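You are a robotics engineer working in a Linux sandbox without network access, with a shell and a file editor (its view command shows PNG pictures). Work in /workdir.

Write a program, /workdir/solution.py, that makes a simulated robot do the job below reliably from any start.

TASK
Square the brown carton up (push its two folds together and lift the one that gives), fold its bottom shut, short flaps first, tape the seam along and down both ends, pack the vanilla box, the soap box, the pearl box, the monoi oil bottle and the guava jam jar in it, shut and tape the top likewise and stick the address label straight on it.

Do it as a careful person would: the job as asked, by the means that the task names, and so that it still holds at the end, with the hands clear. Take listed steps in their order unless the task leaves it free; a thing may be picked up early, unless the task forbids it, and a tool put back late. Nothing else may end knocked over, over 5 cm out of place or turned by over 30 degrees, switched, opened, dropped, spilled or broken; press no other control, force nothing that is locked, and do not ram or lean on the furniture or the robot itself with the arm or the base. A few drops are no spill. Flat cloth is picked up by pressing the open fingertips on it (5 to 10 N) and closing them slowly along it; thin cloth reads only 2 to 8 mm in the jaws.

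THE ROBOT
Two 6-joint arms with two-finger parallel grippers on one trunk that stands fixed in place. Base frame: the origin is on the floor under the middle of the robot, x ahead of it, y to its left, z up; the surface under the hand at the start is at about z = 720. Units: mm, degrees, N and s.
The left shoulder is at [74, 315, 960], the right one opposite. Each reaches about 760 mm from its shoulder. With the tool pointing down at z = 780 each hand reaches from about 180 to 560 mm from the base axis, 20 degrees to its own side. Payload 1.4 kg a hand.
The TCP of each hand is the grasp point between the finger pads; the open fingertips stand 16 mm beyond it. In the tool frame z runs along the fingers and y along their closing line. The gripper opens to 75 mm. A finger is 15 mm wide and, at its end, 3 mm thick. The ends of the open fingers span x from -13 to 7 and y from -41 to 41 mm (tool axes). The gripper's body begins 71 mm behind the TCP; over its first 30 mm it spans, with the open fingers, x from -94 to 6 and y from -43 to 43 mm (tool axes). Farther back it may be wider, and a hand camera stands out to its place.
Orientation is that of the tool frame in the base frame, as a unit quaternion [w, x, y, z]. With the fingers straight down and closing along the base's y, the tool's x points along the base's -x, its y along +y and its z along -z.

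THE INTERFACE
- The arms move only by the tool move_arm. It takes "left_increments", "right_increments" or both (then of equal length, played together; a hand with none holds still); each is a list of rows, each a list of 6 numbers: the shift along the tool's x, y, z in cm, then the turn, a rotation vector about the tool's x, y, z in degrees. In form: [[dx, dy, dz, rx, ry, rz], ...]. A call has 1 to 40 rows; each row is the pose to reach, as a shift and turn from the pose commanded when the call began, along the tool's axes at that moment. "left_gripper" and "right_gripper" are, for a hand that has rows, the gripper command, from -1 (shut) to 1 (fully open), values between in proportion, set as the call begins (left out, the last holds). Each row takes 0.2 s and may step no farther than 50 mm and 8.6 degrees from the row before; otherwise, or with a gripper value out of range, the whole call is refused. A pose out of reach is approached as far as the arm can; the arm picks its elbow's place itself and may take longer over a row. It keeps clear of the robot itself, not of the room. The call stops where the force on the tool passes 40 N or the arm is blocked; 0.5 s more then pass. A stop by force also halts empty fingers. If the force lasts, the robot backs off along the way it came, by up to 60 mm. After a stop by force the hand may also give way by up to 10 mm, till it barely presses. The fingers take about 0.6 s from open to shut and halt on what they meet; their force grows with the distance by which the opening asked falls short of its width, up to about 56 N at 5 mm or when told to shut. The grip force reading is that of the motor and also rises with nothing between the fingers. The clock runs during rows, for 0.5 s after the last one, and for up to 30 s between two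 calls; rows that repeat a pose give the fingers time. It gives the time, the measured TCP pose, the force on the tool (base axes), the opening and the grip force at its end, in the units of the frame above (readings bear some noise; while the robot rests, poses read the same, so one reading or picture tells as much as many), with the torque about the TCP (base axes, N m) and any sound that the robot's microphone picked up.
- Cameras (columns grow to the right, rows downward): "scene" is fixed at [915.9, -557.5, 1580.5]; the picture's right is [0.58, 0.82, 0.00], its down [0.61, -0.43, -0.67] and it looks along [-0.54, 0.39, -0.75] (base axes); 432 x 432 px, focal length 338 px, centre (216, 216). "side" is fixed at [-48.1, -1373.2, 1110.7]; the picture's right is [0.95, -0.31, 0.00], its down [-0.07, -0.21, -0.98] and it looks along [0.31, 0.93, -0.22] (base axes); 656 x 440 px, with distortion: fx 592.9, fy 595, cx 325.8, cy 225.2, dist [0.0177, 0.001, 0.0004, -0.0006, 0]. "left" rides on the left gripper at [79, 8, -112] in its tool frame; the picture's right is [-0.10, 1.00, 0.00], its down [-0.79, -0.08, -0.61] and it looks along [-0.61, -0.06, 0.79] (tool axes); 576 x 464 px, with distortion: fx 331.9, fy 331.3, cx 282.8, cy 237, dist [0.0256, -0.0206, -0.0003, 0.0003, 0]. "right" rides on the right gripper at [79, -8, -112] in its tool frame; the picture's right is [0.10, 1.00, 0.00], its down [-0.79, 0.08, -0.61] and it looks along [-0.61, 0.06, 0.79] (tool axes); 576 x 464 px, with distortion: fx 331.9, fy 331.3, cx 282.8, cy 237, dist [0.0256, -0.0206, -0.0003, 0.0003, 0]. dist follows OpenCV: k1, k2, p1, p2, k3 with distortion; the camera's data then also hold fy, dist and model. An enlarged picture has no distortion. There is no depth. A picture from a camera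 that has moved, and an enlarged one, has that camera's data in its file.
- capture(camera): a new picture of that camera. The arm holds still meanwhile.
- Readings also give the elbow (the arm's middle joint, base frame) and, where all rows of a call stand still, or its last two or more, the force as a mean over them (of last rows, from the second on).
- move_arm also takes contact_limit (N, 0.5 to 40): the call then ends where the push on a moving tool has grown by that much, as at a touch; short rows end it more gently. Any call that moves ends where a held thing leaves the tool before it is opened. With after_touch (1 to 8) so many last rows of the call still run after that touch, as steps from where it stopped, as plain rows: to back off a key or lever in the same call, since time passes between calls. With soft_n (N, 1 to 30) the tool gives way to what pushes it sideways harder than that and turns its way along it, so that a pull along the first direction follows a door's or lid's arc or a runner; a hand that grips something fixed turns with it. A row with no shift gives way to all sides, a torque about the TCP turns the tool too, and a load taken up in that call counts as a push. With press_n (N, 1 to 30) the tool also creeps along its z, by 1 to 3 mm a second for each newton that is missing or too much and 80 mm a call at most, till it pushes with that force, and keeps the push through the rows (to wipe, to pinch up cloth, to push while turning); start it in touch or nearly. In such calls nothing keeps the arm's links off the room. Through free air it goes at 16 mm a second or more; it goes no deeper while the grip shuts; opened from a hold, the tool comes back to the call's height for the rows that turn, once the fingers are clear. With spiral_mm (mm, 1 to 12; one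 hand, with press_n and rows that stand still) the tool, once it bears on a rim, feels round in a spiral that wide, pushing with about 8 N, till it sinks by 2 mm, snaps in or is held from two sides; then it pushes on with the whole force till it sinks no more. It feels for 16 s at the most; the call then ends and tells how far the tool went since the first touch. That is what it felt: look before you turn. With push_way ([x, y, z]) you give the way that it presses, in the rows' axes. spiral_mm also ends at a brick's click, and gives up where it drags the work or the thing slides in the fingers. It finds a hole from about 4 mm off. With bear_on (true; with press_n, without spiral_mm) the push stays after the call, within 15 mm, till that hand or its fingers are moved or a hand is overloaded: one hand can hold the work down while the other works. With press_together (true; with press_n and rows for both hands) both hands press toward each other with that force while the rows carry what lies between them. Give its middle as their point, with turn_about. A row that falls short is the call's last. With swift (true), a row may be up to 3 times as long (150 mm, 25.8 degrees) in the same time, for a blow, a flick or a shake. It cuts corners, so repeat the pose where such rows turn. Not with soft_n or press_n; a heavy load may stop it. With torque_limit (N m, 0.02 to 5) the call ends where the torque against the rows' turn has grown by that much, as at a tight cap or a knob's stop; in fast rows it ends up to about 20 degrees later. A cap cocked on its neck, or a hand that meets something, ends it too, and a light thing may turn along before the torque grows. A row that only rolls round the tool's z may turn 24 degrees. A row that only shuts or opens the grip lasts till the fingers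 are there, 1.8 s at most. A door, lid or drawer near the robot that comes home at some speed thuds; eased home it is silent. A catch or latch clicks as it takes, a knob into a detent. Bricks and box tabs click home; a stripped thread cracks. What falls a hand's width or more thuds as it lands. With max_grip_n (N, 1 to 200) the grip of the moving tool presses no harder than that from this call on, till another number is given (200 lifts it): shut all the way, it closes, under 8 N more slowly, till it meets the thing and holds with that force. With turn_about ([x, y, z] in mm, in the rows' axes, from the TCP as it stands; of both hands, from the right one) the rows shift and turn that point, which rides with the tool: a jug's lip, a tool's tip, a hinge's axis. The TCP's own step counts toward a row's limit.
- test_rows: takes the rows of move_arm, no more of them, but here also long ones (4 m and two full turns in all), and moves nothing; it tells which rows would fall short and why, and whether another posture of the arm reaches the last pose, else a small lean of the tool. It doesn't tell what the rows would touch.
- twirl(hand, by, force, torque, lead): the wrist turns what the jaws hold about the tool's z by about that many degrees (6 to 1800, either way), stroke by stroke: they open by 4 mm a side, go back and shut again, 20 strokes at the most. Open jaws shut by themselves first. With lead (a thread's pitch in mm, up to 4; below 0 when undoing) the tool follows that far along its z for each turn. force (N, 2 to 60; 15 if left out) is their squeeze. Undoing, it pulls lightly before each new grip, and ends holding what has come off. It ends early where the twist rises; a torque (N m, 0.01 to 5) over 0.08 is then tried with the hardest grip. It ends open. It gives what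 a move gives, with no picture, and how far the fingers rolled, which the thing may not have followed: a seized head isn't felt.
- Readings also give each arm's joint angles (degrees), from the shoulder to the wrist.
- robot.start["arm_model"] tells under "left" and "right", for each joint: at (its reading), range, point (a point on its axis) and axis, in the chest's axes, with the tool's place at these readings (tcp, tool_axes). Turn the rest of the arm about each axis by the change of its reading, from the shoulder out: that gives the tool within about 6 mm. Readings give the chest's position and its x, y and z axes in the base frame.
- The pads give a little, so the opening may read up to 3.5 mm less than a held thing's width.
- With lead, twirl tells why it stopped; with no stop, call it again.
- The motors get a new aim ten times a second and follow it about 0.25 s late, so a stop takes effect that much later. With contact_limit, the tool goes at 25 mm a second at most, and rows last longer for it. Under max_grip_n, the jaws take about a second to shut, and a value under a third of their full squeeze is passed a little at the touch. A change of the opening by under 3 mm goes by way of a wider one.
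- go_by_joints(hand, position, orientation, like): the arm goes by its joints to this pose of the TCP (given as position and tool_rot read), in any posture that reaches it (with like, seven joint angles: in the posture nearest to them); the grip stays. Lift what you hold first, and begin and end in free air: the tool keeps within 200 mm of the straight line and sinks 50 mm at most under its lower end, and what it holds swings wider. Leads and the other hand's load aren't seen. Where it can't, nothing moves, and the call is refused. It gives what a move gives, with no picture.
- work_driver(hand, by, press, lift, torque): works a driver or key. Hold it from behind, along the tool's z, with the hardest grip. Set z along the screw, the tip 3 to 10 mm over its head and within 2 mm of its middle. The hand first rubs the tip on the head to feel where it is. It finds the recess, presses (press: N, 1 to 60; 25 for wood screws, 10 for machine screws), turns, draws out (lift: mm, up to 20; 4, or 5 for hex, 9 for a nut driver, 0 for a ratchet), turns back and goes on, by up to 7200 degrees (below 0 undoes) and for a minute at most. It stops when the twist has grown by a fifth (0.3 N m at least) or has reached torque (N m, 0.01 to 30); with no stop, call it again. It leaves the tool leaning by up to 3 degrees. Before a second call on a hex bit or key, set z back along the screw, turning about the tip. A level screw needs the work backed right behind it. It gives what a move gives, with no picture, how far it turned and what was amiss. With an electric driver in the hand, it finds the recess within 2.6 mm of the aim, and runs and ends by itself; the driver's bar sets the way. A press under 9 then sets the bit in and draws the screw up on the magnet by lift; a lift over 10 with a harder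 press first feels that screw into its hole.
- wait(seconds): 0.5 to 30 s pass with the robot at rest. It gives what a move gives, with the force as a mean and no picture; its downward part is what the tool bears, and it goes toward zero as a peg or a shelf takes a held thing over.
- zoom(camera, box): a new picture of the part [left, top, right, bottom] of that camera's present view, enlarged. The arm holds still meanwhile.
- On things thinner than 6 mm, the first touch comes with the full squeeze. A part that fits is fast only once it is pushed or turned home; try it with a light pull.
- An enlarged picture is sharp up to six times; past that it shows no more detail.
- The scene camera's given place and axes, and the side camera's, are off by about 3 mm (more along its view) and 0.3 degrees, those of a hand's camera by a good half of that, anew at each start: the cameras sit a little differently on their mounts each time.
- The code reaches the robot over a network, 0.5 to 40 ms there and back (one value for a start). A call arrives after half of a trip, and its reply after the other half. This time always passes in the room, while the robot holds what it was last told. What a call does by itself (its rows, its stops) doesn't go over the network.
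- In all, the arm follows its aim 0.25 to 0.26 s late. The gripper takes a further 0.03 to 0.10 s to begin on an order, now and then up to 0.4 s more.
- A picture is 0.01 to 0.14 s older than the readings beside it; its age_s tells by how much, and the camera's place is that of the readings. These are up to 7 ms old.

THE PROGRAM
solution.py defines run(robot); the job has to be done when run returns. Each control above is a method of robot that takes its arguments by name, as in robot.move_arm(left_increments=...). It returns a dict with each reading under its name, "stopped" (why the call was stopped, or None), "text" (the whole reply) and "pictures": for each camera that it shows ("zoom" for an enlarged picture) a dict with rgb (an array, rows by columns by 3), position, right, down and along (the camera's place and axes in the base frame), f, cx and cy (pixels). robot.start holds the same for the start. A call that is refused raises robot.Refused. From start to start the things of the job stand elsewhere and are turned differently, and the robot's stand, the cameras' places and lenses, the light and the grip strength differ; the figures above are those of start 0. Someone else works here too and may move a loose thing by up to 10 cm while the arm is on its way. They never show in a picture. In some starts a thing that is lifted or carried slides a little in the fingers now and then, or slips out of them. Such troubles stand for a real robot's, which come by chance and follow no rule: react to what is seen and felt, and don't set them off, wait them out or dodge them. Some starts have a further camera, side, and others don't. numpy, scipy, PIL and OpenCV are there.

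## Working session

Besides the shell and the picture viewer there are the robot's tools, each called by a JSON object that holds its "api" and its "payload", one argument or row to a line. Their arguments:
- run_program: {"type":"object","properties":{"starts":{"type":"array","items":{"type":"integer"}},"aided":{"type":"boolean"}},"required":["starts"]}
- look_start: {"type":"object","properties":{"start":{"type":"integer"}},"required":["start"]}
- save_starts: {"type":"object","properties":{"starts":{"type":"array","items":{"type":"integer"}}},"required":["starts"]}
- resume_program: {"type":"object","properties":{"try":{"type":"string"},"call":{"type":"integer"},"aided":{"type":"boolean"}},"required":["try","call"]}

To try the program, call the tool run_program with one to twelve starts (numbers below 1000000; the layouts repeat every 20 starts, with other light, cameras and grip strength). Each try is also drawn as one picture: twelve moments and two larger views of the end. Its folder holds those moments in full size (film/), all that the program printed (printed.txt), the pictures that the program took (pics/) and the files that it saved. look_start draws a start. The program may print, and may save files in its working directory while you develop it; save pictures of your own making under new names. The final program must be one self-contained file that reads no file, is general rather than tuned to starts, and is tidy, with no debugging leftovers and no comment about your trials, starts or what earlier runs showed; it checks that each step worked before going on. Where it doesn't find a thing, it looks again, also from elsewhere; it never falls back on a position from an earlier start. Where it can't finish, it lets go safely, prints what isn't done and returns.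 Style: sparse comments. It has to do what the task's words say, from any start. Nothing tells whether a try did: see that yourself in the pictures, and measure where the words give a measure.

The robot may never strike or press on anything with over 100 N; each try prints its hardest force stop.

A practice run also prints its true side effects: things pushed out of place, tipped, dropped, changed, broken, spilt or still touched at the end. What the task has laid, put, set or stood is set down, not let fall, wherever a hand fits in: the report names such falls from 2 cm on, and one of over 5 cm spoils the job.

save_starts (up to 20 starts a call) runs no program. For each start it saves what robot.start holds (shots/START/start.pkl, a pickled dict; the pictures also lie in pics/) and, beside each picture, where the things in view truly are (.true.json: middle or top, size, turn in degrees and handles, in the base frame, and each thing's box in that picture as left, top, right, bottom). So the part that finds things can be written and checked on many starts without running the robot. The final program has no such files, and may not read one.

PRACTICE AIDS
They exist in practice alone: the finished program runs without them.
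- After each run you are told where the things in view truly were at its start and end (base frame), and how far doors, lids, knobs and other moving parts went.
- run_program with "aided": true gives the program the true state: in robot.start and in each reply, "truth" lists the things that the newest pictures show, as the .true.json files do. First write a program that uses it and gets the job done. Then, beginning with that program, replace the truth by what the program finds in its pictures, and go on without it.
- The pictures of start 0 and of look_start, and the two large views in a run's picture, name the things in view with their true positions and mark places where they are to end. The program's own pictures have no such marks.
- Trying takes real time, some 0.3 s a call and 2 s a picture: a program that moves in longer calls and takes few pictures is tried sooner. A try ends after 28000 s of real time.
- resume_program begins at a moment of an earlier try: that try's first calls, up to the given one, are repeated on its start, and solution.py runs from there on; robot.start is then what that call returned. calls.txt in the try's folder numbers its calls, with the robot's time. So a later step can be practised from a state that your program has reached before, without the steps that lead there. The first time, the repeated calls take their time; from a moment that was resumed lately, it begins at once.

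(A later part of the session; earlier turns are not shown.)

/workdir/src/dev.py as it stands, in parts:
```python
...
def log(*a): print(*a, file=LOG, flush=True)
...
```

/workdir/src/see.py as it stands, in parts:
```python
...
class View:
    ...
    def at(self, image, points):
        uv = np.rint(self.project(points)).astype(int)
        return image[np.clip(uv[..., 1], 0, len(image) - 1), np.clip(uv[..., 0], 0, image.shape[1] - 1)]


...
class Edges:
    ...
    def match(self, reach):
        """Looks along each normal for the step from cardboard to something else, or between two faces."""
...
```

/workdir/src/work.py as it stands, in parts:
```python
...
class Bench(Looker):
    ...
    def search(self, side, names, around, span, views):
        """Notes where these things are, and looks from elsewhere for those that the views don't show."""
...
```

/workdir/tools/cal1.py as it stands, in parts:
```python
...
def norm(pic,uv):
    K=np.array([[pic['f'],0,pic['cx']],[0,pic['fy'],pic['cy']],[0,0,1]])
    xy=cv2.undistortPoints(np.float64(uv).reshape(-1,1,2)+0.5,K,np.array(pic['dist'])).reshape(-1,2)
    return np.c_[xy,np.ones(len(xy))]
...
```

```bash
cd /workdir && cat src/motion.py
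```

```text
# Moving

FRICTION = vec(0.18, 0.55, 0.58, 0.55, 0.55, 0.3)
STIFFNESS = vec(80, 80, 80, 10, 10, 10) * np.pi / 180
BACKLASH = 0.08
MOST_LEAD = 93
ROWS = 40
BODY = ((25, 0, 828), (138, 426, 30)), ((0, 0, 1200), (40, 40, 400)), ((60, 300, 920), (50, 50, 70)), ((60, -300, 920), (50, 50, 70))
NOTHING = np.zeros((0, 4))


def each(value, side):
    return value[side] if isinstance(value, dict) else value


def true_pose(side, q, lag, cal):
    """cal: six joint offsets, the shift and tilt of the arm's base, and the shift and turn of the camera on its mount."""
    p, R, _ = forward(side, q + cal[:6] - BACKLASH * lag)
    tilt = rx(cal[9]) @ ry(cal[10])
    return (p - base(side)) @ tilt.T + base(side) + cal[6:9], tilt @ R


def home_pose(side, swing):
    turn = rz(SIGN[side] * swing)
    return base(side) + turn @ vec(175, 180 * SIGN[side], 50), turn @ down(-25 * SIGN[side], 10)


class Arm:
    """One arm: its calibration, what it was last told and where it truly is."""

    def __init__(self, side, reply):
        self.side = side
        self.cal = np.zeros(17)
        self.lag = np.zeros(6)
        self.bias = np.zeros(6)
        self.thing = self.load = self.push = self.hold = None
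        self.held, self.gripped, self.unsure = NOTHING, 0.0, False
        self.read(reply)
        self.told = pose_of(reply, side)
        self.aim = self.pose

    def read(self, reply):
        self.q = joints(self.side, *pose_of(reply, self.side))[0]
        self.angles = list(reply[self.side + "_joint angles"])
        self.width = reply[self.side + "_gripper_width"]
        self.force = np.array(reply[self.side + "_wrist_force"])

    @property
    def pose(self):
        return true_pose(self.side, self.q, self.lag, self.cal)

    @property
    def miss(self):
        return self.pose[0] - self.aim[0]

    @property
    def laden(self):
        """Whether its load bends the arm so much that its camera is off."""
        return self.load is not None and self.load[0][2] > 2

    def joints(self, p, R):
        tilt = rx(self.cal[9]) @ ry(self.cal[10])
        q, spare = joints(self.side, (p - base(self.side) - self.cal[6:9]) @ tilt + base(self.side), tilt.T @ R)
        return q - self.cal[:6], spare

    def motor(self, p, R):
        return self.joints(p, R)[0]

    def margin(self, p, R):
        """The least distance from a limit, in degrees; negative out of reach."""
        q, spare = self.joints(p, R)
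        return np.minimum(spare / 2, np.minimum(q - LIMITS[:, 0], LIMITS[:, 1] - q).min(-1))

    def balls(self, pose=None, width=None, held=NOTHING):
        p, R = pose or self.pose
        hand = np.vstack([hand_balls(self.width if width is None else width), self.held, held])
        return np.concatenate([link_balls(self.side, joints(self.side, p, R)[0]), placed(hand, p, R)], -2)

    def give(self, q, R, *loads):
        """How far the soft joints must be led to bear a load or to push; each is (force, point of the tool)."""
        J, lead = jacobian(self.side, q), np.zeros(6)
        for force, point in filter(None, loads):
            lead += (J[:3].T @ force * 180 / np.pi + J[3:].T @ np.cross(R @ point, force)) / 1000 / STIFFNESS
        return lead

    def lead(self, pose, *loads):
        """How far the command lies beyond the pose; the robot takes too long a lead for a blocked arm."""
        q = self.motor(*pose)
        return np.linalg.norm(jacobian(self.side, q)[:3] @ self.give(q, pose[1], *loads))

    def order(self, p, R):
        q = self.motor(p, R)
        self.lag = np.clip(self.lag + (q - self.motor(*self.aim)) / 0.2, -1, 1)
        self.aim = (p, R)
        give = self.give(q, R, self.load, self.push) * MOST_LEAD / max(self.lead(self.aim, self.load, self.push), MOST_LEAD)
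        q = q + (FRICTION + BACKLASH) * self.lag + self.bias + give
        return forward(self.side, np.clip(q, LIMITS[:, 0] + 0.3, LIMITS[:, 1] - 0.3))[:2]


class Mover:
    """Moves the arms to true poses and keeps them clear of what is known to stand about."""

    def __init__(self, robot):
        self.robot = robot
        self.arm = {side: Arm(side, robot.start) for side in SIGN}
        self.left, self.right = self.arm["left"], self.arm["right"]
        self.blocks = {"robot": [(vec(*centre), np.eye(3), vec(*half)) for centre, half in BODY]}
        self.homes = {side: home_pose(side, 0) for side in SIGN}
        self.dice = np.random.default_rng(0)

    def take(self, reply):
        for arm in self.arm.values():
            arm.read(reply)
        return reply

    def wait(self, seconds):
        self.take(self.robot.wait(seconds=seconds))

    def in_steps(self, orders):
        """The commanded poses, with more between them where a row would be too long."""
        poses = {side: [self.arm[side].told] + path for side, path in orders.items()}
        fine = {side: [] for side in poses}
        for k in range(min(map(len, orders.values()))):
            n = int(np.ceil(max(max(d / 48, a / 8.3, 1) for d, a in (apart(p[k], p[k + 1]) for p in poses.values()))))
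            for side, p in poses.items():
                fine[side] += [between(p[k], p[k + 1], (i + 1) / n) for i in range(n)]
        return fine

    def increments(self, orders):
        steps = {side: [relative(self.arm[side].told, pose) for pose in path[:ROWS]] for side, path in orders.items()}
        return {side + "_increments": [np.r_[p / 10, rotvec(R)].tolist() for p, R in rows] for side, rows in steps.items()}

    def leave_out_short(self, orders):
        """Replaces each row that would fall short by the one before it."""
        text = self.robot.test_rows(**self.increments(orders))["text"]
        for side, rows in re.findall(r"(left|right) hand would fall short: row ([\d, ]+)", text):
            for k in map(int, rows.replace(",", " ").split()):
                orders[side][k - 1] = orders[side][k - 2] if k > 1 else self.arm[side].told

    def after_stop(self, reply, moving, going_on):
        """A stop makes the measured pose the commanded one, for both arms."""
        for side, arm in self.arm.items():
            arm.told = pose_of(reply, side)
        for side, arm in self.arm.items():
            if side not in moving and arm.push:
                self.send({side: [arm.order(*arm.aim)]}, {}, {})
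            elif not going_on:
                arm.aim, arm.bias = arm.pose, np.zeros(6)

    def send(self, orders, grip, options):
        """Plays commanded poses; False if the robot stopped short of their end."""
        goals, cuts = {side: path[-1] for side, path in orders.items()}, 0
        options = dict(options, **{side + "_gripper": float(np.clip(width / 37.5 - 1, -1, 1)) for side, width in grip.items()})
        while all(orders.values()) and cuts < 5:
            orders = self.in_steps(orders)
            reply = self.take(self.robot.move_arm(**self.increments(orders), **options))
            ended = re.search(r"(?:stopped in|as far as the arm can:) row (\d+)", reply["text"])
            done, stop = int(ended.group(1)) if ended else ROWS, reply["stopped"] or ""
            short = dict(re.findall(r"(left|right) hand out of reach.*?short by ([\d.]+) mm", reply["text"]))
            for side, path in orders.items():
                arm = self.arm[side]
                before, last = ([arm.told] + path[:done])[-2:]
                arm.told = between(last, before, min(float(short.get(side, 0)) / max(apart(last, before)[0], 0.1), 1))
                arm.unsure |= side in short
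            if stop:
                self.after_stop(reply, orders, "held thing left" in stop)
            for arm in (self.arm[side] for side in orders):
                if len(arm.held) and arm.width < arm.gripped - 6:
                    arm.aim = arm.pose
                    raise Slipped("a thing has slipped out of the %s hand" % arm.side)
            if stop and "held thing left" not in stop:
                return False
            orders = {side: path[min(done, len(path)) - bool(stop):] for side, path in orders.items()}
            cuts += bool(short or stop)
            if short and all(orders.values()):
                self.leave_out_short(orders)
        lost = [self.arm[side] for side, goal in goals.items() if apart(self.arm[side].told, goal)[0] > 10]
        for arm in lost:
            arm.aim, arm.bias = arm.pose, np.zeros(6)
        return not lost

    def resume_track(self, arm):
        """After a row that fell short, only a move by the joints tells what the arm is commanded to."""
        pose = forward(arm.side, arm.q)[:2]
        x, y, z, w = Rotation.from_matrix(pose[1]).as_quat()
        try:
            self.take(self.robot.go_by_joints(hand=arm.side, position=pose[0].tolist(), orientation=[w, x, y, z], like=arm.angles))
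            arm.told, arm.aim, arm.unsure = pose, arm.pose, False
        except self.robot.Refused:
            pass

    def move(self, left=None, right=None, speed=150, turn=35, grip=None, hold=0, **options):
        """Takes the tools through their waypoints, in step with each other."""
        paths = {side: [self.arm[side].aim] + (path if isinstance(path, list) else [path])
                 for side, path in (("left", left), ("right", right)) if path is not None}
        longest = max(map(len, paths.values()))
        paths = {side: path + path[-1:] * (longest - len(path)) for side, path in paths.items()}
        times = np.cumsum([0] + [max(max(d / speed, a / turn, 1e-4) for d, a in (apart(p[k], p[k + 1]) for p in paths.values()))
                                 for k in range(longest - 1)])
        orders = {side: [] for side in paths}
        for t in np.linspace(0, times[-1], int(np.ceil(times[-1] / 0.2)) + 1)[1:]:
            k = min(np.searchsorted(times, t - 1e-9), longest - 1) - 1
            for side, path in paths.items():
                orders[side].append(self.arm[side].order(*between(path[k], path[k + 1], (t - times[k]) / (times[k + 1] - times[k]))))
        return self.send({side: rows + rows[-1:] * hold for side, rows in orders.items()}, grip or {}, options)

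    def go(self, side, path, width=None, **options):
        return self.move(**{side: path}, grip=None if width is None else {side: width}, **options)

    def grip(self, side, width, force=200):
        self.send({side: [self.arm[side].told] * 4}, {side: width}, {"max_grip_n": force})
        self.arm[side].gripped = self.arm[side].width
        return self.arm[side].width

    def settle(self, *sides, tol=1.5):
        """Takes out what is left between the aim and the pose reached; for free air only."""
        for _ in range(2):
            todo = {}
            for side in sides:
                arm = self.arm[side]
                d, a = apart(arm.pose, arm.aim)
                if d > tol or a > tol / 2:
                    miss = arm.motor(*arm.aim) + BACKLASH * arm.lag - arm.q
                    arm.bias = np.clip(arm.bias + miss, -6, 6)
                    arm.lag = np.where(abs(miss) > 0.1, np.sign(miss), arm.lag)
                    todo[side] = arm.aim
            if todo:
                self.move(**todo)

    def relax(self, *sides):
        for side in sides or SIGN:
            self.arm[side].push = None

    def clearance(self, balls, skip=(), also=()):
        """For each pose, an arm's gap to the table, to the things about and to its own upper part."""
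        own, balls = gap(balls[..., 1:6:2, :], balls[..., 19:, :]), balls[..., 6:, :]
        body = balls[..., :13 + len(PALM), :] if "table" in skip else balls
        return np.min([own, (body[..., 2] - body[..., 3]).min(-1) - TABLE, self.distance(balls, skip, also)], 0)

    def distance(self, balls, skip=(), also=()):
        return block_gap(balls, [block for name, blocks in self.blocks.items() if name not in skip for block in blocks] + list(also))

    def room(self, paths, width=0, skip=("carton", "table"), alone=False, also=(), held=NOTHING):
        """How well the poses suit, in mm: the least of reach, clearance and the gap between the arms."""
        poses = {side: stack(path) for side, path in paths.items()}
        least = min(2.5 * self.arm[side].margin(*pose).min() for side, pose in poses.items())
        if least < -10:
            return least - 30
        balls = {side: self.arm[side].balls(pose, each(width, side), held if side == list(paths)[-1] else NOTHING) for side, pose in poses.items()}
        for some in balls.values():
            least = min(least, self.clearance(some, skip, also).min())
        if not alone:
            pair = [balls[side] if side in balls else self.arm[side].balls() for side in SIGN]
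            least = min(least, gap(*pair).min() - 30)
        return least

    def room_to_push(self, side, pose, push):
        """The robot refuses a command that comes near its body, and the command for a push lies well beyond the pose."""
        arm = self.arm[side]
        q = arm.motor(*pose)
        commands = forward(side, q + np.linspace(0, 1, 5)[:, None] * arm.give(q, pose[1], push))[:2]
        return min(block_gap(arm.balls(commands, 0)[:, 6:], self.blocks["robot"]).min() + 3, (MOST_LEAD + 26 - arm.lead(pose, push)) / 2)

    def choose(self, score, *ranges, enough=12, cost=None):
        """The best of all combinations, and its room: room counts up to enough, less the cost.

        A score may yield several rooms, the quick ones first; the least counts. Options early in their ranges cost less.
        """
        cost = cost or (lambda *option: 0.4 * sum(list(values).index(value) for values, value in zip(ranges, option)))
        best, chosen = -np.inf, None
        for option in sorted(itertools.product(*ranges), key=lambda option: cost(*option)):
            price, room = cost(*option), np.inf
            if enough - price <= best:
                break
            rooms = score(*option)
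            for part in [rooms] if np.isscalar(rooms) else rooms:
                room = min(room, part)
                if room - price <= best:
                    break
            else:
                best, chosen = min(room, enough) - price, (option, room)
        return chosen

    def way(self, side, goal, width, skip):
        """Poses of a free way to the goal, straight in the joints between up to two turning points."""
        arm, other = self.arm[side], self.arm[OTHER[side]].balls()
        a, b = joints(side, *arm.aim)[0], joints(side, *goal)[0]

        def sample(vias, n=7):
            nodes = np.vstack([a, vias, b])
            return np.vstack([np.linspace(nodes[k], nodes[k + 1], n + 1)[1:] for k in range(3)])

        def cost(vias):
            q = np.vstack([a, sample(vias)])
            p, R, _ = forward(side, q)
            balls = arm.balls((p, R), width)
            free = np.minimum(self.clearance(balls, skip), gap(balls[:, ::2], other[::2]) - 35)
            steps = np.linalg.norm(np.diff(p, axis=0), axis=1) + 1.5 * np.linalg.norm(np.diff(q, axis=0), axis=1)
            run = np.r_[0, np.cumsum(steps)]
            need = np.minimum(32, np.minimum(free[0] + 0.15 * run, free[-1] + 0.15 * (run[-1] - run)))
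            short = np.maximum(need - free, 0).max() + np.maximum(3 - arm.margin(p, R)[1:-1], 0).max()
            return 40 * short + run[-1] + 3 * max(steps.max() - 90, 0), short

        def raised(pose, up):
            lean = leaning(heading(pose[0] - base(side)), up / 8)
            return joints(side, pose[0] + up * Z, lean @ pose[1])[0]

        best = np.array([a + (b - a) / 3, b + (a - b) / 3])
        value, short = cost(best)
        if short > 1:
            tries = [np.array([raised(arm.aim, u), raised(goal, v)]) for u in (10, 70, 140, 220) for v in (10, 70, 140, 220)]
            for k in range(240):
                if k >= len(tries) and short < 1 and k > 40:
                    break
                vias = tries[k] if k < len(tries) else best + self.dice.normal(size=(2, 6)) * self.dice.choice([4, 10, 22])
                vias = np.clip(vias, LIMITS[:, 0] + 6, LIMITS[:, 1] - 12)
                found = cost(vias)
                if found[0] < value:
                    best, (value, short) = vias, found
        return list(zip(*forward(side, sample(best))[:2]))[:-1] + [goal]

    def travel(self, side, goal, width=None, skip=(), speed=230, turn=45):
        arm = self.arm[side]
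        arm.push, arm.bias = None, np.zeros(6)
        for attempt in range(4):
            if arm.unsure:
                self.resume_track(arm)
            if not self.go(side, self.way(side, goal, max(arm.width, width or 0), skip), width, speed=speed, turn=turn):
                self.go(side, shifted(arm.aim, vec(-15, 25 * SIGN[side], 25)))
            elif attempt or np.linalg.norm(arm.miss) < 16:
                return
            else:
                arm.unsure = True
        raise Trouble("the %s arm found no free way" % side)

    def arrive(self, goals, width=None):
        """Brings one hand or both to their goals, with the other arm out of the way."""
        def clear(side):
            return gap(self.arm[side].balls(goals[side], each(width, side)), self.arm[OTHER[side]].balls())

        order = sorted(goals, key=clear, reverse=True)
        if clear(order[0]) < 90 and not self.arm[OTHER[order[0]]].push:
            self.home(OTHER[order[0]])
        for side in order:
            self.travel(side, goals[side], each(width, side))

    def home(self, *sides):
        for side in sorted(sides or SIGN, key=lambda s: -self.arm[s].aim[0][1] * SIGN[s]):
            if apart(self.arm[side].aim, self.homes[side])[0] > 20:
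                self.travel(side, self.homes[side])
```

```bash
cd /workdir && sed -n '/def scan_angles/,/^def /p' src/carton.py && sed -n '/def plan_flaps/,/def fold_short/p' src/fold.py && sed -n '/^def flap_pose/,/^class/p' src/fold.py | head -40 && sed -n '/def give_up/,$p' src/pack.py && cat src/dev.py | head -120
```

```text
def scan_angles(views, carton):
    """Tries all angles of the walls of a lying carton, or of each upper flap of a standing one."""
    if carton.stance == "lying":
        return max((carton.moved(walls=angle) for angle in np.arange(2.0, 120, 4)), key=lambda c: support(views, c, within=6))
    for k in (0, 2) if carton.shutting else (0, 2, 1, 3):
        tries = [carton.moved() for _ in range(22 + 5 * (k % 2))]
        for n, twin in enumerate(tries):
            twin.flaps[0, k] = 5 * n - 15
        carton = max([carton] + tries, key=lambda c: support(views, c, range(4, 8), 5) + (c is carton))
    return carton


def fit_carton(views, carton, loose, reaches=(16, 9, 5, 3)):
    def plan_flaps(self, carton, short):
        """For each hand how it is best held to fold its flap, and the room that leaves."""
        ranges = ((0, 10, 20), (0, 20), (0, -20, 20)) if short else ((0, 12, -12), (0, 10), (0, -30))
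        plans = {side: self.choose(lambda *option: self.flap_room(carton, side, short, option), *ranges,
                                   cost=lambda lean, turn, along: 0.1 * (abs(lean) + turn + abs(along))) for side in SIGN}
        return {side: plan[0] for side, plan in plans.items()}, min(plan[1] for plan in plans.values())

    def short_room(self, carton):
        yield 40 - 2 * abs(wrap(carton.yaw - 90, 180))
        yield self.plan_flaps(carton.moved(flaps=carton.flaps * [[0], [1]]), True)[1]

    def come_to_flaps(self, short, reaches):
        """Brings the hands to their flaps, so far from the creases; gives the way each is held."""
        def poses(options, gap, up=0):
            angles = {side: self.carton.flaps[0, flap_of(self.carton, side, short)] for side in SIGN}
            return {side: shifted(flap_pose(self.carton, side, short, options[side], angles[side], reach, gap), up * Z)
                    for side, reach in reaches.items()}

        def plan():
            options = self.plan_flaps(self.carton, short)[0]
            return poses(options, 45, 25), options

        options = self.approach(plan)
        self.move(**poses(options, 14), speed=80)
        self.settle("left", "right")
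        self.move(**poses(options, 0), speed=40)
        return options

    def fold_short(self):
def flap_pose(carton, side, short, option, angle, reach=None, gap=0.0):
    """The shut fingertips on the outer face of the flap on this hand's side; a reach below 0 is on its wall."""
    s, k, (lean, turn, along) = SIGN[side], flap_of(carton, side, short), option
    ahead = heading(carton.outward(k)) - 90 * s
    if short:
        R = leaning(ahead, lean) @ down(ahead - s * (90 - turn), np.interp(angle, (0, 100, 150), (46, 46, 12)))
    else:
        R = rz(ahead) @ rx(-s * (28 + turn)) @ down(0, 25 + lean)
    reach = (66 if short else np.interp(angle, (45, 90), (LONG_REACH, 62))) if reach is None else reach
    point, normal = carton.on_flap(k, angle, reach, -s * along)
    return touching(point + (CARD / 2 + gap) * normal, R, normal)


def pinch_pose(carton, k, way, pitch, along, up=0.0):
    return carton.on_flap(k, carton.flaps[0, k], 68, along)[0] + up * Z, down(carton.yaw + way, pitch)


class Folder(Bench):
    def give_up(self):
        """Takes the hands off the work, puts back what they hold and clears them away."""
        self.relax()
        for side, arm in self.arm.items():
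            self.go(side, shifted(arm.pose, 50 * Z), None if arm.load else max(arm.width, 30), speed=60)
        for side, arm in self.arm.items():
            if arm.load:
                self.put(side, arm.thing, self.gun_rest if arm.thing == "tape gun" else self.places[arm.thing], 75)
        self.home()


import time, pickle, sys, zlib, traceback
np.set_printoptions(precision=1, suppress=True, linewidth=220)
LOG = open('log.txt', 'w')
def log(*a): print(*a, file=LOG, flush=True)
STD = ('position','tool_rot','wrist_force','moment','gripper_width','finger_force','joint angles','elbow','chest','clock','allow a turn','mean force','stops so far')
TRUTH = {}
NOW = {'clock': 0, 'n': 0, 'truth': [], 'shot': 0, 'ang': {}}
VIEWS = []
def I(v): return ','.join('%d' % round(x) for x in np.ravel(v))
class Counted:
    def __init__(self, robot): self.r = robot; self.see(robot.start)
    def see(self, r):
        NOW['clock'] = r.get('clock', NOW['clock'])
        if 'truth' in r: NOW['truth'] = r['truth']
        for t in r.get('truth', []): TRUTH[t['name']] = dict(t, n=NOW['n'])
    def __getattr__(self, k):
        a = getattr(self.r, k)
        if k in ('start', 'Refused'): return a
        def f(*x, **kw):
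            NOW['n'] += 1
            r = a(*x, **kw); self.see(r)
            e = [l for l in r['text'].split('\n') if l and not any(k in l.split(':')[0] for k in STD)]
            if e and k not in ('zoom', 'capture'): log('  !', NOW['clock'], [x[:160] for x in e])
            return r
        return f
import types
sys.modules['sol'] = _M = types.ModuleType('sol')
for _c in [c for c in list(globals().values()) if isinstance(c, type) and c.__module__ == Arm.__module__]: _c.__module__ = 'sol'; setattr(_M, _c.__name__, _c)
def keep(name, obj):
    open(name + '.pkz', 'wb').write(zlib.compress(pickle.dumps(obj), 1))
def plain(v): return dict(v.__dict__, maps={})
def changes():
    out = []
    for t in sorted(NOW['truth'], key=lambda t: t['name']):
        w = t['name'].split()
        if w[0] == 'brown' and len(w) > 2: n, v, tol = ''.join(x[0] for x in w[2:]), vec(t.get('now', 0)), 1.5
        elif 'centre' in t: n, v, tol = w[0][:4], vec(*t['centre'], t.get('yaw', 0), t.get('tilt', 0)), 2.5
        else: continue
        if n not in ('lw', 'bw') and (n not in NOW['ang'] or abs(NOW['ang'][n] - v).max() > tol): NOW['ang'][n] = v; out.append(n + '=' + I(v))
    return ' '.join(out)
def hook(cls, name, after):
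    old = getattr(cls, name)
    def new(self, *a, **k):
        r = old(self, *a, **k); after(self, r, a, k); return r
    setattr(cls, name, new)
def caller():
    return '/'.join('/'.join(f.name for f in traceback.extract_stack()[:-1] if f.name not in ('new', 'go', 'caller', '<lambda>', 'run', 'play', '<listcomp>', '<module>', 'moved_', 'chose_', 'saw_', 'shot_') and f.name[0] != '_' and 'run' not in f.name and f.name != 'main').split('/')[-2:])
def moved_(g, r, a, k):
    k = dict(k, **dict(zip(SIGN, a)))
    lead = lambda m: np.linalg.norm(m.told[0] - forward(m.side, m.q)[0])
    log('m%d t%d' % (NOW['n'], NOW['clock']), caller(), *['%s e%s F%s' % (s[0], I(m.miss), I(m.force)) + ' w%d' % m.width * (len(m.held) > 0) + ' L%d' % lead(m) * int(lead(m) > 80) for s, m in g.arm.items() if k.get(s) is not None], roller_true(g), changes() if not roller_true(g) else re.sub(r'blue=\S* ?', '', changes()))
def shot_(g, r, a, k):
    NOW['shot'] += 1; r.id = NOW['shot']; r.arms = {s: (m.pose, m.hold, m.width, m.aim) for s, m in g.arm.items()}
    keep('v%03d' % r.id, (plain(r), dict(TRUTH), g.carton and g.carton.__dict__, dict(g.places), NOW['n'], caller()))
def chose_(g, r, a, k):
    if not any(f.name in ('lookout', 'plan_roller', 'make_room', 'choose', 'plan_turn', 'short_room', 'slot_room', 'tape_room') for f in traceback.extract_stack()): log('  choose', caller(), [I(x) if not isinstance(x, (str, tuple)) else x for x in r[0]], '%.0f' % r[1])
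SHARES = []
def saw_(g, r, a, k):
    c = g.carton; s = '/'.join('%d' % (100 * x) for x in SHARES); SHARES.clear(); log('  SAW v%d' % NOW['shot'], s, c.stance, c.place, 'w%.0f' % c.walls, I(c.flaps[0]), I(c.flaps[1]), 'off %.0f' % r, changes())
hook(Mover, 'grip', lambda g, r, a, k: a[1] == 0 and log('  grip %s %.1f' % (a[0], r)))
hook(Mover, 'move', moved_); hook(Looker, 'zoom', shot_); hook(Looker, 'shoot', shot_); hook(Mover, 'choose', chose_); hook(Bench, 'see_carton', saw_)
def _spy(name, fmt):
    old = globals()[name]
    def new(*a, **k):
        r = old(*a, **k); log('  ' + name, fmt(r, a)); return r
    globals()[name] = new
_fit = fit_carton
def fit_carton(*a, **k):
    r = _fit(*a, **k); SHARES.append(r[1]); return r
_spy('find', lambda r, a: '%s %s %.2f v%s' % (a[1], r[0], r[1], [getattr(v, 'id', 0) for v in a[0]]))
STEPS = [s for _, ss in STAGES for s in ss]
def play(cls, robot, steps, resume=None):
    """steps: names of methods (or (name, args)); resume: (run, index) goes on after that many steps."""
    first = 0
    if resume:
        state, NOW_, T = pickle.loads(zlib.decompress(open('/workdir/runs/%s/ck%02d.pkz' % resume, 'rb').read()))
        NOW.update(NOW_); TRUTH.update(T); first = resume[1]
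        g = cls.__new__(cls); g.__dict__.update(state); g.robot = Counted(robot); g.take(robot.start)
        for o, d in ((g, dict(gun_rest=g.places['tape gun'], gun_fell=False, homes={s: home_pose(s, 0) for s in SIGN})), (g.left, dict(gripped=0, unsure=False)), (g.right, dict(gripped=0, unsure=False))):
            for a, b in d.items(): o.__dict__.setdefault(a, b)
    else: g = cls(Counted(robot))
    try:
        for k, step in list(enumerate(steps))[first:]:
            name, *args = step if isinstance(step, tuple) else (step,)
            t = time.process_time(); log('== %d %s' % (k, name))
            name(g) if callable(name) else getattr(g, name)(*args)
            keep('ck%02d' % (k + 1), ({a: b for a, b in g.__dict__.items() if a != 'robot'}, NOW, TRUTH))
            log('== ck%02d call %d t%d cpu %.0f %s' % (k + 1, NOW['n'], NOW['clock'], time.process_time() - t, time.strftime('%H:%M:%S')))
    except Exception:
        log(traceback.format_exc()[-900:]); print(traceback.format_exc()[-200:])
        try: g.give_up()
        except Exception: log(traceback.format_exc()[-900:])
    return g
def gun_true(t, R0):
    from scipy.optimize import least_squares
    c, h = vec(*t['centre']), vec(*t['handles'][0])
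    def f(r):
        R = from_rotvec(r) @ R0
        return np.r_[R @ vec(-94, -15, 0) - (h - c), np.degrees(np.arccos(R[2, 2])) - t['tilt'], wrap(heading(R[:, 0]) - t['yaw']) * np.hypot(*R[:2, 0])]
    R = from_rotvec(least_squares(f, np.zeros(3)).x) @ R0
    return c - R @ vec(0, 0, 29), R
def roller_true(g):
    """true roller in the true carton's frame, its bank, and the roller as reckoned in the reckoned carton's frame"""
    if not (g.right.laden and 'blue tape gun' in TRUTH and 'brown carton' in TRUTH): return ''
    c, pose, hold, t = g.carton, g.right.pose, g.right.hold, TRUTH['brown carton']
    p, R = pose[0] + pose[1] @ hold[0], pose[1] @ hold[1]
    if R[2, 0] > -0.5: return ''
    pt, Rt = gun_true(TRUTH['blue tape gun'], R)
    yaw = c.yaw + wrap(t['yaw'] - c.yaw, 180); b = rz(yaw) @ Y; s = np.sign((vec(*t['centre']) - c.centre) @ b)
    ct = c.moved(np.r_[(vec(*t['centre']) - s * (rz(yaw) @ vec(-85 * np.cos(np.radians(c.walls)), 87, 0)))[:2], yaw])
    return 'T[%s b%d] R[%s]' % (I((pt + Rt @ ROLLER - ct.top(0, 0, 0)) @ rz(yaw)), round(np.degrees(np.arcsin(Rt[2, 2]))), I((p + R @ ROLLER - c.top(0, 0, 0)) @ rz(c.yaw)))
hook(Taper, 'see_gun', lambda g, r, a, k: log('  GUN v%d %s' % (NOW['shot'], r), roller_true(g)))
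```

```bash
cd /workdir && grep -h -A14 "crease_long/come_to_flaps" runs/079_start104/log.txt | grep fold_long | cut -c1-150 | head -24; echo; grep -h "fold_long" runs/079_start100/log.txt | cut -c1-150 | head -18; sed -n '/def on_flap/,/def /p' src/carton.py
```

```text
m146 t278 crease_long/fold_long l e1,-5,2 F-2,6,-1 r e-3,7,-1 F0,-5,-1  bbf=5 fbf=13
m147 t279 crease_long/fold_long l e0,-2,2 F-2,6,1 r e-3,7,-2 F2,-6,0  brow=425,-22,862,-176,90
m148 t280 crease_long/fold_long l e0,1,2 F-1,8,2 r e-3,7,-2 F1,-5,0  btf=2 fbf=22
m149 t281 crease_long/fold_long l e-1,2,2 F-1,6,3 r e-3,6,-2 F2,-4,0  fbf=33
m150 t282 crease_long/fold_long l e-2,1,2 F-3,6,4 r e-2,6,-2 F0,-3,-1  fbf=48
m151 t283 crease_long/fold_long l e-2,0,0 F0,1,6 r e-2,5,-2 F1,-2,0  bbf=3 fbf=68 lbf=89
m152 t285 crease_long/fold_long l e-2,0,-4 F1,0,6 r e-2,4,-2 F1,0,0  brow=425,-19,861,-177,90 bbf=1 fbf=90 ftf=2
m154 t287 crease_long/fold_long l e-4,0,-7 F-1,4,13 L88 r e-2,5,-1 F2,-5,2  bbf=13
m155 t288 crease_long/fold_long l e-4,1,-7 F0,3,14 L88 r e-2,1,0 F2,-6,3  bbf=18
m156 t289 crease_long/fold_long l e-4,3,-6 F-1,3,13 L88 r e-2,2,0 F2,-5,4  brow=425,-16,861,-177,90 bbf=29 ftf=5
m157 t290 crease_long/fold_long l e-4,3,-6 F-1,3,12 L88 r e-2,2,1 F0,-5,5  bbf=40
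m158 t291 crease_long/fold_long l e-4,4,-7 F2,1,10 L87 r e-2,4,0 F1,-2,6  bbf=56
m159 t292 crease_long/fold_long l e-4,4,-7 F1,1,12 L87 r e-1,2,-2 F2,-2,5  bbf=73
m476 t878 crease_long/fold_long l e-3,-7,2 F1,5,0 r e-1,7,4 F1,-4,-1  btf=11 ftf=5
m477 t879 crease_long/fold_long l e-4,-4,3 F-1,7,2 r e-1,7,4 F2,-5,0  btf=14
m478 t880 crease_long/fold_long l e-3,6,-5 F-1,7,2 r e-1,7,4 F0,-4,0  btf=17
m479 t881 crease_long/fold_long l e-4,18,-12 F-2,11,3 r e0,7,4 F0,-5,0  btf=21
m480 t882 crease_long/fold_long l e-5,32,-18 F-1,9,5 r e2,3,4 F2,-5,1  brow=453,-234,777,-175,90 btf=14 guav=457,-150,756,-112,0 mono=436,-187,762,97,
m481 t883 crease_long/fold_long l e-7,44,-25 F-1,9,5 r e2,0,3 F2,-4,-1  btf=8 guav=458,-153,756,-112,0 mono=437,-190,763,97,0 pear=524,-168,745,9,0 so
m482 t884 crease_long/fold_long l e-7,45,-7 F-2,10,16 r e3,-1,3 F2,-2,0  
m484 t887 crease_long/fold_long l e-8,44,-9 F-1,10,19 r e-1,-4,1 F1,-9,1  brow=453,-237,778,-175,90 ftf=16
m485 t888 crease_long/fold_long l e-8,44,-9 F-3,11,20 r e-2,-3,1 F2,-7,1  ftf=26
m486 t889 crease_long/fold_long l e-8,44,-9 F-2,11,19 r e-3,-4,-1 F-1,-6,2  ftf=37 ltf=87 mono=434,-191,763,97,0
m487 t890 crease_long/fold_long l e-8,44,-9 F-3,11,19 r e-3,-3,-3 F0,-6,3  ftf=50

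m157 t316 crease_long/fold_long l e-1,-9,5 F-2,6,-2 r e-2,7,4 F3,-5,2  brow=423,-22,865,-175,91 bbf=7 fbf=14
m158 t317 crease_long/fold_long l e0,-6,4 F-2,7,1 r e-2,7,4 F2,-6,1  brow=426,-23,862,-176,90 btf=2
m159 t318 crease_long/fold_long l e2,0,0 F-2,8,2 r e-2,7,4 F2,-5,2  fbf=21
m160 t319 crease_long/fold_long l e0,4,0 F-3,8,2 r e-2,6,4 F2,-5,1  fbf=30
m161 t320 crease_long/fold_long l e0,2,1 F-2,6,4 r e-2,5,4 F1,-4,1  fbf=46
m162 t321 crease_long/fold_long l e0,0,-1 F0,2,6 r e-1,5,4 F0,-2,0  bbf=5 fbf=67
m163 t323 crease_long/fold_long l e0,0,-5 F0,1,6 r e-1,3,4 F2,-1,0  bbf=2 fbf=90 ftf=2
m165 t325 crease_long/fold_long l e-2,0,-7 F0,4,14 L89 r e-1,4,2 F2,-6,1  bbf=14
m166 t326 crease_long/fold_long l e-2,0,-7 F-1,4,14 L89 r e-1,3,2 F3,-6,2  bbf=22
m167 t327 crease_long/fold_long l e-2,1,-7 F0,3,15 L89 r e-1,2,2 F3,-5,4  bbf=31
m168 t328 crease_long/fold_long l e-2,2,-7 F0,3,14 L89 r e-1,0,4 F0,-5,5  brow=426,-20,861,-176,90 bbf=39
m169 t329 crease_long/fold_long l e-2,2,-7 F0,2,12 L89 r e-1,3,2 F1,-4,5  bbf=55
m170 t330 crease_long/fold_long l e-2,2,-7 F0,0,14 L89 r e-1,2,0 F2,-2,5  bbf=71
m171 t331 crease_long/fold_long l e-2,2,-7 F0,-1,11 L88 r e0,2,-2 F1,0,5  bbf=89
m448 t830 crease_long/fold_long l e0,-8,3 F-2,5,-1 r e-1,3,-3 F2,-4,0  btf=12 ftf=2
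m449 t831 crease_long/fold_long l e-1,-6,4 F-2,7,1 r e-1,3,-3 F1,-5,-1  btf=16
m450 t832 crease_long/fold_long l e-1,-3,0 F-3,7,3 r e-1,3,-3 F1,-6,-1  btf=25
m451 t833 crease_long/fold_long l e-2,-2,1 F-1,6,4 r e-1,3,-3 F2,-4,0  btf=37
    def on_flap(self, k, angle, reach, along=0.0):
        """A point in an upper flap folded by this angle, so far from its crease, and its outer normal."""
        out, t = self.outward(k), np.radians(angle)
        half, high = (HALF_A, HEIGHT / 2 - CARD) if k % 2 else (HALF_B, HEIGHT / 2)
        point = self.centre + half * out + high * Z + reach * (np.cos(t) * Z - np.sin(t) * out) + along * np.cross(Z, out)
        return point, np.cos(t) * out + np.sin(t) * Z

    def facing(self, yaw):
```

```bash
cd /workdir && python3 - <<'E'
import re,glob,numpy as np
for f in sorted(glob.glob('runs/07[5-9]_start*/log.txt')):
    out=[];cur=[]
    for l in open(f):
        if 'crease_long/fold_long' in l:
            e=[np.array(list(map(float,x.split(',')))) for x in re.findall(r' [lr] e(\S+)',l)]
            cur.append((np.linalg.norm(e[0]),np.linalg.norm(e[1])))
        elif cur and 'come_to_flaps' in l or (cur and '== ' in l):
            c=np.array(cur); out.append('%d:%d/%d(last %d/%d)'%(len(c),c[:,0].max(),c[:,1].max(),c[-1,0],c[-1,1])); cur=[]
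    print(f[5:-8],*out)
E
```

```text
075_start24
076_start62
076_start63 14:8/9(last 7/6)
076_start66 14:10/8(last 7/5) 14:11/7(last 9/5)
076_start71 14:12/10(last 6/8)
076_start75 14:14/12(last 8/6) 14:10/7(last 7/4)
077_start35 14:10/9(last 6/5)
077_start61 14:12/9(last 7/6)
077_start62 14:12/7(last 7/4) 14:8/7(last 7/5)
077_start63 14:10/10(last 9/7) 14:8/25(last 4/22) 9:12/10(last 6/7)
077_start67 14:9/9(last 7/6) 14:14/8(last 0/0)
077_start70 14:10/9(last 7/8) 14:11/9(last 8/6)
077_start71 14:8/10(last 4/7) 14:10/5(last 7/3)
077_start73 14:12/10(last 6/6) 14:10/8(last 8/5)
078_start80
078_start81 14:7/6(last 5/2) 14:7/5(last 5/3)
078_start82 14:8/7(last 7/5) 14:12/7(last 9/6)
078_start83 14:8/7(last 7/5) 14:9/7(last 8/7)
078_start84 14:8/8(last 7/5) 14:7/7(last 6/5)
078_start85 14:9/9(last 7/4) 14:9/6(last 9/4)
078_start86 14:7/7(last 7/5) 14:10/7(last 10/3)
078_start88 14:12/6(last 6/3) 14:11/6(last 9/3)
078_start89
078_start92 14:9/6(last 4/4) 14:7/5(last 4/4)
078_start94 14:8/7(last 6/1) 14:9/8(last 7/5)
078_start95 14:8/8(last 5/2) 14:8/5(last 6/1)
079_start100 14:10/8(last 7/2) 14:10/5(last 9/4)
079_start101 14:12/8(last 8/5) 14:10/6(last 8/3)
079_start102 14:13/5(last 6/5) 14:8/8(last 8/5)
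079_start103 14:10/8(last 6/2) 14:45/18(last 43/16) 7:10/11(last 9/9)
079_start104 14:9/7(last 9/3) 14:51/10(last 46/10)
079_start105 14:9/9(last 9/4) 14:20/7(last 10/3)
079_start106 14:10/7(last 6/3) 14:9/7(last 8/1)
079_start107 14:7/8(last 5/3)
079_start108 14:34/17(last 24/13) 8:8/14(last 3/12) 14:11/10(last 11/6)
079_start109 14:11/9(last 7/6) 13:9/8(last 7/6)
079_start110 14:12/6(last 3/3) 14:7/6(last 7/4)
079_start111 14:8/5(last 6/0) 14:9/6(last 8/3)
```

```bash
cd /workdir && python3 - <<'E'
import re,glob,numpy as np
for f in sorted(glob.glob('runs/07[6-9]_start*/log.txt')):
    out=[];cur=[];ang={};at=None;nshort=0;seen=''
    for l in open(f):
        if 'crease_long/fold_long' in l:
            if not cur: at=dict(ang)
            e=[np.array(list(map(float,x.split(',')))) for x in re.findall(r' [lr] e(\S+)',l)]
            cur.append((np.linalg.norm(e[0]),np.linalg.norm(e[1])))
        elif cur and 'come_to_flaps' in l or (cur and '== ' in l):
            c=np.array(cur); top=at.get('ltf',0)>50
            out.append('[%s l%d r%d n%d seen %s: %d/%d]'%('T' if top else 'B',at.get('ltf' if top else 'lbf',0),at.get('rtf' if top else 'rbf',0),nshort,seen,c[:,0].max(),c[:,1].max())); cur=[]
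        if re.match(r'== \d+ fold_short',l): nshort=0; ins=True
        if 'fold_short l' in l and 'press' not in l and 'come' not in l: nshort+=1; want=True
        if 'SAW' in l and globals().get('want'): seen=l.split()[-3] if False else re.search(r'w\d+ (\S+)',l).group(1); want=False
        for k,v in re.findall(r' (\w\wf)=(-?\d+)',l): ang[k]=int(v)
    print(f[5:-8],*out)
E
```

```text
076_start62
076_start63 [B l92 r88 n1 seen 2,92,-2,89: 8/9]
076_start66 [B l89 r91 n1 seen 0,90,0,91: 10/8] [T l85 r90 n1 seen -2,86,1,91: 11/7]
076_start71 [B l91 r90 n1 seen 0,91,0,89: 12/10]
076_start75 [B l92 r89 n1 seen -1,94,-2,90: 14/12] [T l85 r91 n1 seen -2,87,2,93: 10/7]
077_start35 [B l93 r91 n1 seen -2,99,-5,98: 10/9]
077_start61 [B l92 r92 n1 seen 0,93,-2,91: 12/9]
077_start62 [B l92 r90 n1 seen -1,92,-1,90: 12/7] [T l85 r89 n1 seen -2,85,-1,89: 8/7]
077_start63 [B l90 r88 n1 seen 2,91,-3,88: 10/10] [T l85 r91 n1 seen -3,87,2,93: 8/25] [T l86 r91 n1 seen -3,87,2,93: 12/10]
077_start67 [B l90 r91 n1 seen -3,97,-2,99: 9/9] [T l85 r88 n1 seen -2,86,-1,88: 14/8]
077_start70 [B l89 r90 n1 seen -1,88,-2,90: 10/9] [T l85 r91 n1 seen -2,86,1,92: 11/9]
077_start71 [B l90 r90 n1 seen -1,90,0,89: 8/10] [T l85 r92 n1 seen -1,85,0,92: 10/5]
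077_start73 [B l92 r91 n1 seen -1,92,-1,90: 12/10] [T l85 r90 n1 seen -3,88,0,92: 10/8]
078_start80
078_start81 [B l90 r92 n1 seen 0,92,-1,92: 7/6] [T l85 r88 n1 seen -1,85,-1,89: 7/5]
078_start82 [B l90 r88 n1 seen -1,91,2,90: 8/7] [T l85 r91 n1 seen -2,88,0,93: 12/7]
078_start83 [B l89 r91 n1 seen -1,90,0,91: 8/7] [T l85 r88 n1 seen -2,87,0,90: 9/7]
078_start84 [B l90 r90 n1 seen -3,96,0,96: 8/8] [T l85 r91 n1 seen 1,86,-2,92: 7/7]
078_start85 [B l91 r91 n1 seen -2,96,-2,96: 9/9] [T l85 r91 n1 seen -2,85,0,92: 9/6]
078_start86 [B l89 r89 n1 seen -2,91,0,89: 7/7] [T l85 r90 n1 seen -2,86,-1,91: 10/7]
078_start88 [B l88 r90 n1 seen -2,94,-2,94: 12/6] [T l85 r89 n1 seen -2,86,0,90: 11/6]
078_start89
078_start92 [B l88 r89 n1 seen -1,89,0,88: 9/6] [T l85 r89 n1 seen -2,85,-1,90: 7/5]
078_start94 [B l89 r91 n1 seen -1,91,0,92: 8/7] [T l85 r91 n1 seen -2,86,-1,92: 9/8]
078_start95 [B l91 r92 n1 seen 0,91,2,92: 8/8] [T l85 r92 n1 seen -1,86,0,93: 8/5]
079_start100 [B l90 r91 n1 seen -2,97,-2,96: 10/8] [T l85 r89 n1 seen -2,87,0,90: 10/5]
079_start101 [B l91 r91 n1 seen 1,92,-1,92: 12/8] [T l85 r88 n1 seen -1,86,2,90: 10/6]
079_start102 [B l91 r92 n1 seen -2,99,-2,100: 13/5] [T l85 r89 n1 seen -2,84,-1,90: 8/8]
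079_start103 [B l92 r88 n1 seen -2,90,-2,87: 10/8] [T l85 r90 n1 seen -1,85,0,92: 45/18] [T l89 r90 n1 seen -1,85,0,92: 10/11]
079_start104 [B l88 r91 n1 seen -2,89,0,91: 9/7] [T l85 r92 n1 seen -1,86,-2,94: 51/10]
079_start105 [B l91 r93 n1 seen -2,96,2,98: 9/9] [T l85 r91 n1 seen -2,87,0,92: 20/7]
079_start106 [B l89 r92 n1 seen -1,88,-1,91: 10/7] [T l85 r90 n1 seen -2,86,-1,91: 9/7]
079_start107 [B l89 r90 n1 seen 0,90,-4,91: 7/8]
079_start108 [B l84 r86 n1 seen -1,87,-4,88: 34/17] [B l85 r88 n1 seen -1,87,-4,88: 8/14] [T l85 r89 n1 seen -2,87,1,91: 11/10]
079_start109 [B l90 r90 n1 seen -1,92,1,91: 11/9] [T l85 r92 n1 seen 0,85,0,93: 9/8]
079_start110 [B l92 r90 n1 seen 0,93,-1,91: 12/6] [T l85 r91 n1 seen -1,86,0,93: 7/6]
079_start111 [B l91 r90 n1 seen -2,91,0,90: 8/5] [T l85 r90 n1 seen -2,85,-1,90: 9/6]
```

```bash
cd /workdir; grep -n "fold_short\|press" runs/079_start104/log.txt | sed -n '16,40p' | cut -c1-170
```

```text
427:m416 t729 fold_short/come_to_flaps l e0,0,2 F0,1,1 r e0,0,1 F0,-1,1  
429:m418 t731 fold_short/come_to_flaps l e-1,1,-1 F2,1,0 r e0,-1,-2 F3,-1,0  
430:m419 t732 fold_short/press l e0,-3,1 F-1,4,2 r e-2,2,1 F1,-4,2  ltf=14 rtf=12
431:m420 t733 fold_short/press l e-1,2,-2 F-2,4,3 r e-3,-3,-2 F1,-4,3  ltf=39 rtf=36
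432:m421 t734 fold_short/press l e-1,12,-7 F0,4,5 r e-3,-14,-9 F1,-5,4  ltf=66 rtf=61
433:m422 t736 fold_short/press l e-3,8,-7 F-1,1,5 r e-1,-6,-8 F0,0,4  ltf=97 rtf=94
434:m423 t737 fold_short/press l e0,4,-2 F1,0,4 r e-5,-2,-6 F-1,1,3  ltf=108 rtf=100
435:m424 t738 fold_short/press l e0,2,0 F0,-2,1  rtf=151
436:m426 t753 fold_short/press l e-3,3,-5 F2,-2,0  ltf=110 rtf=113
437:m427 t754 fold_short/press l e-13,10,-17 F0,-2,1 r e-4,-5,-4 F0,1,3  ltf=103 rtf=125
438:m428 t756 fold_short/press r e4,6,7 F-1,2,3  ltf=140
439:m430 t770 fold_short/press r e-3,-1,-4 F0,1,1  ltf=112
440:m431 t772 fold_short l e0,-2,-2 F0,0,-1 r e-1,1,-3 F0,0,-1  ltf=85 rtf=92
```

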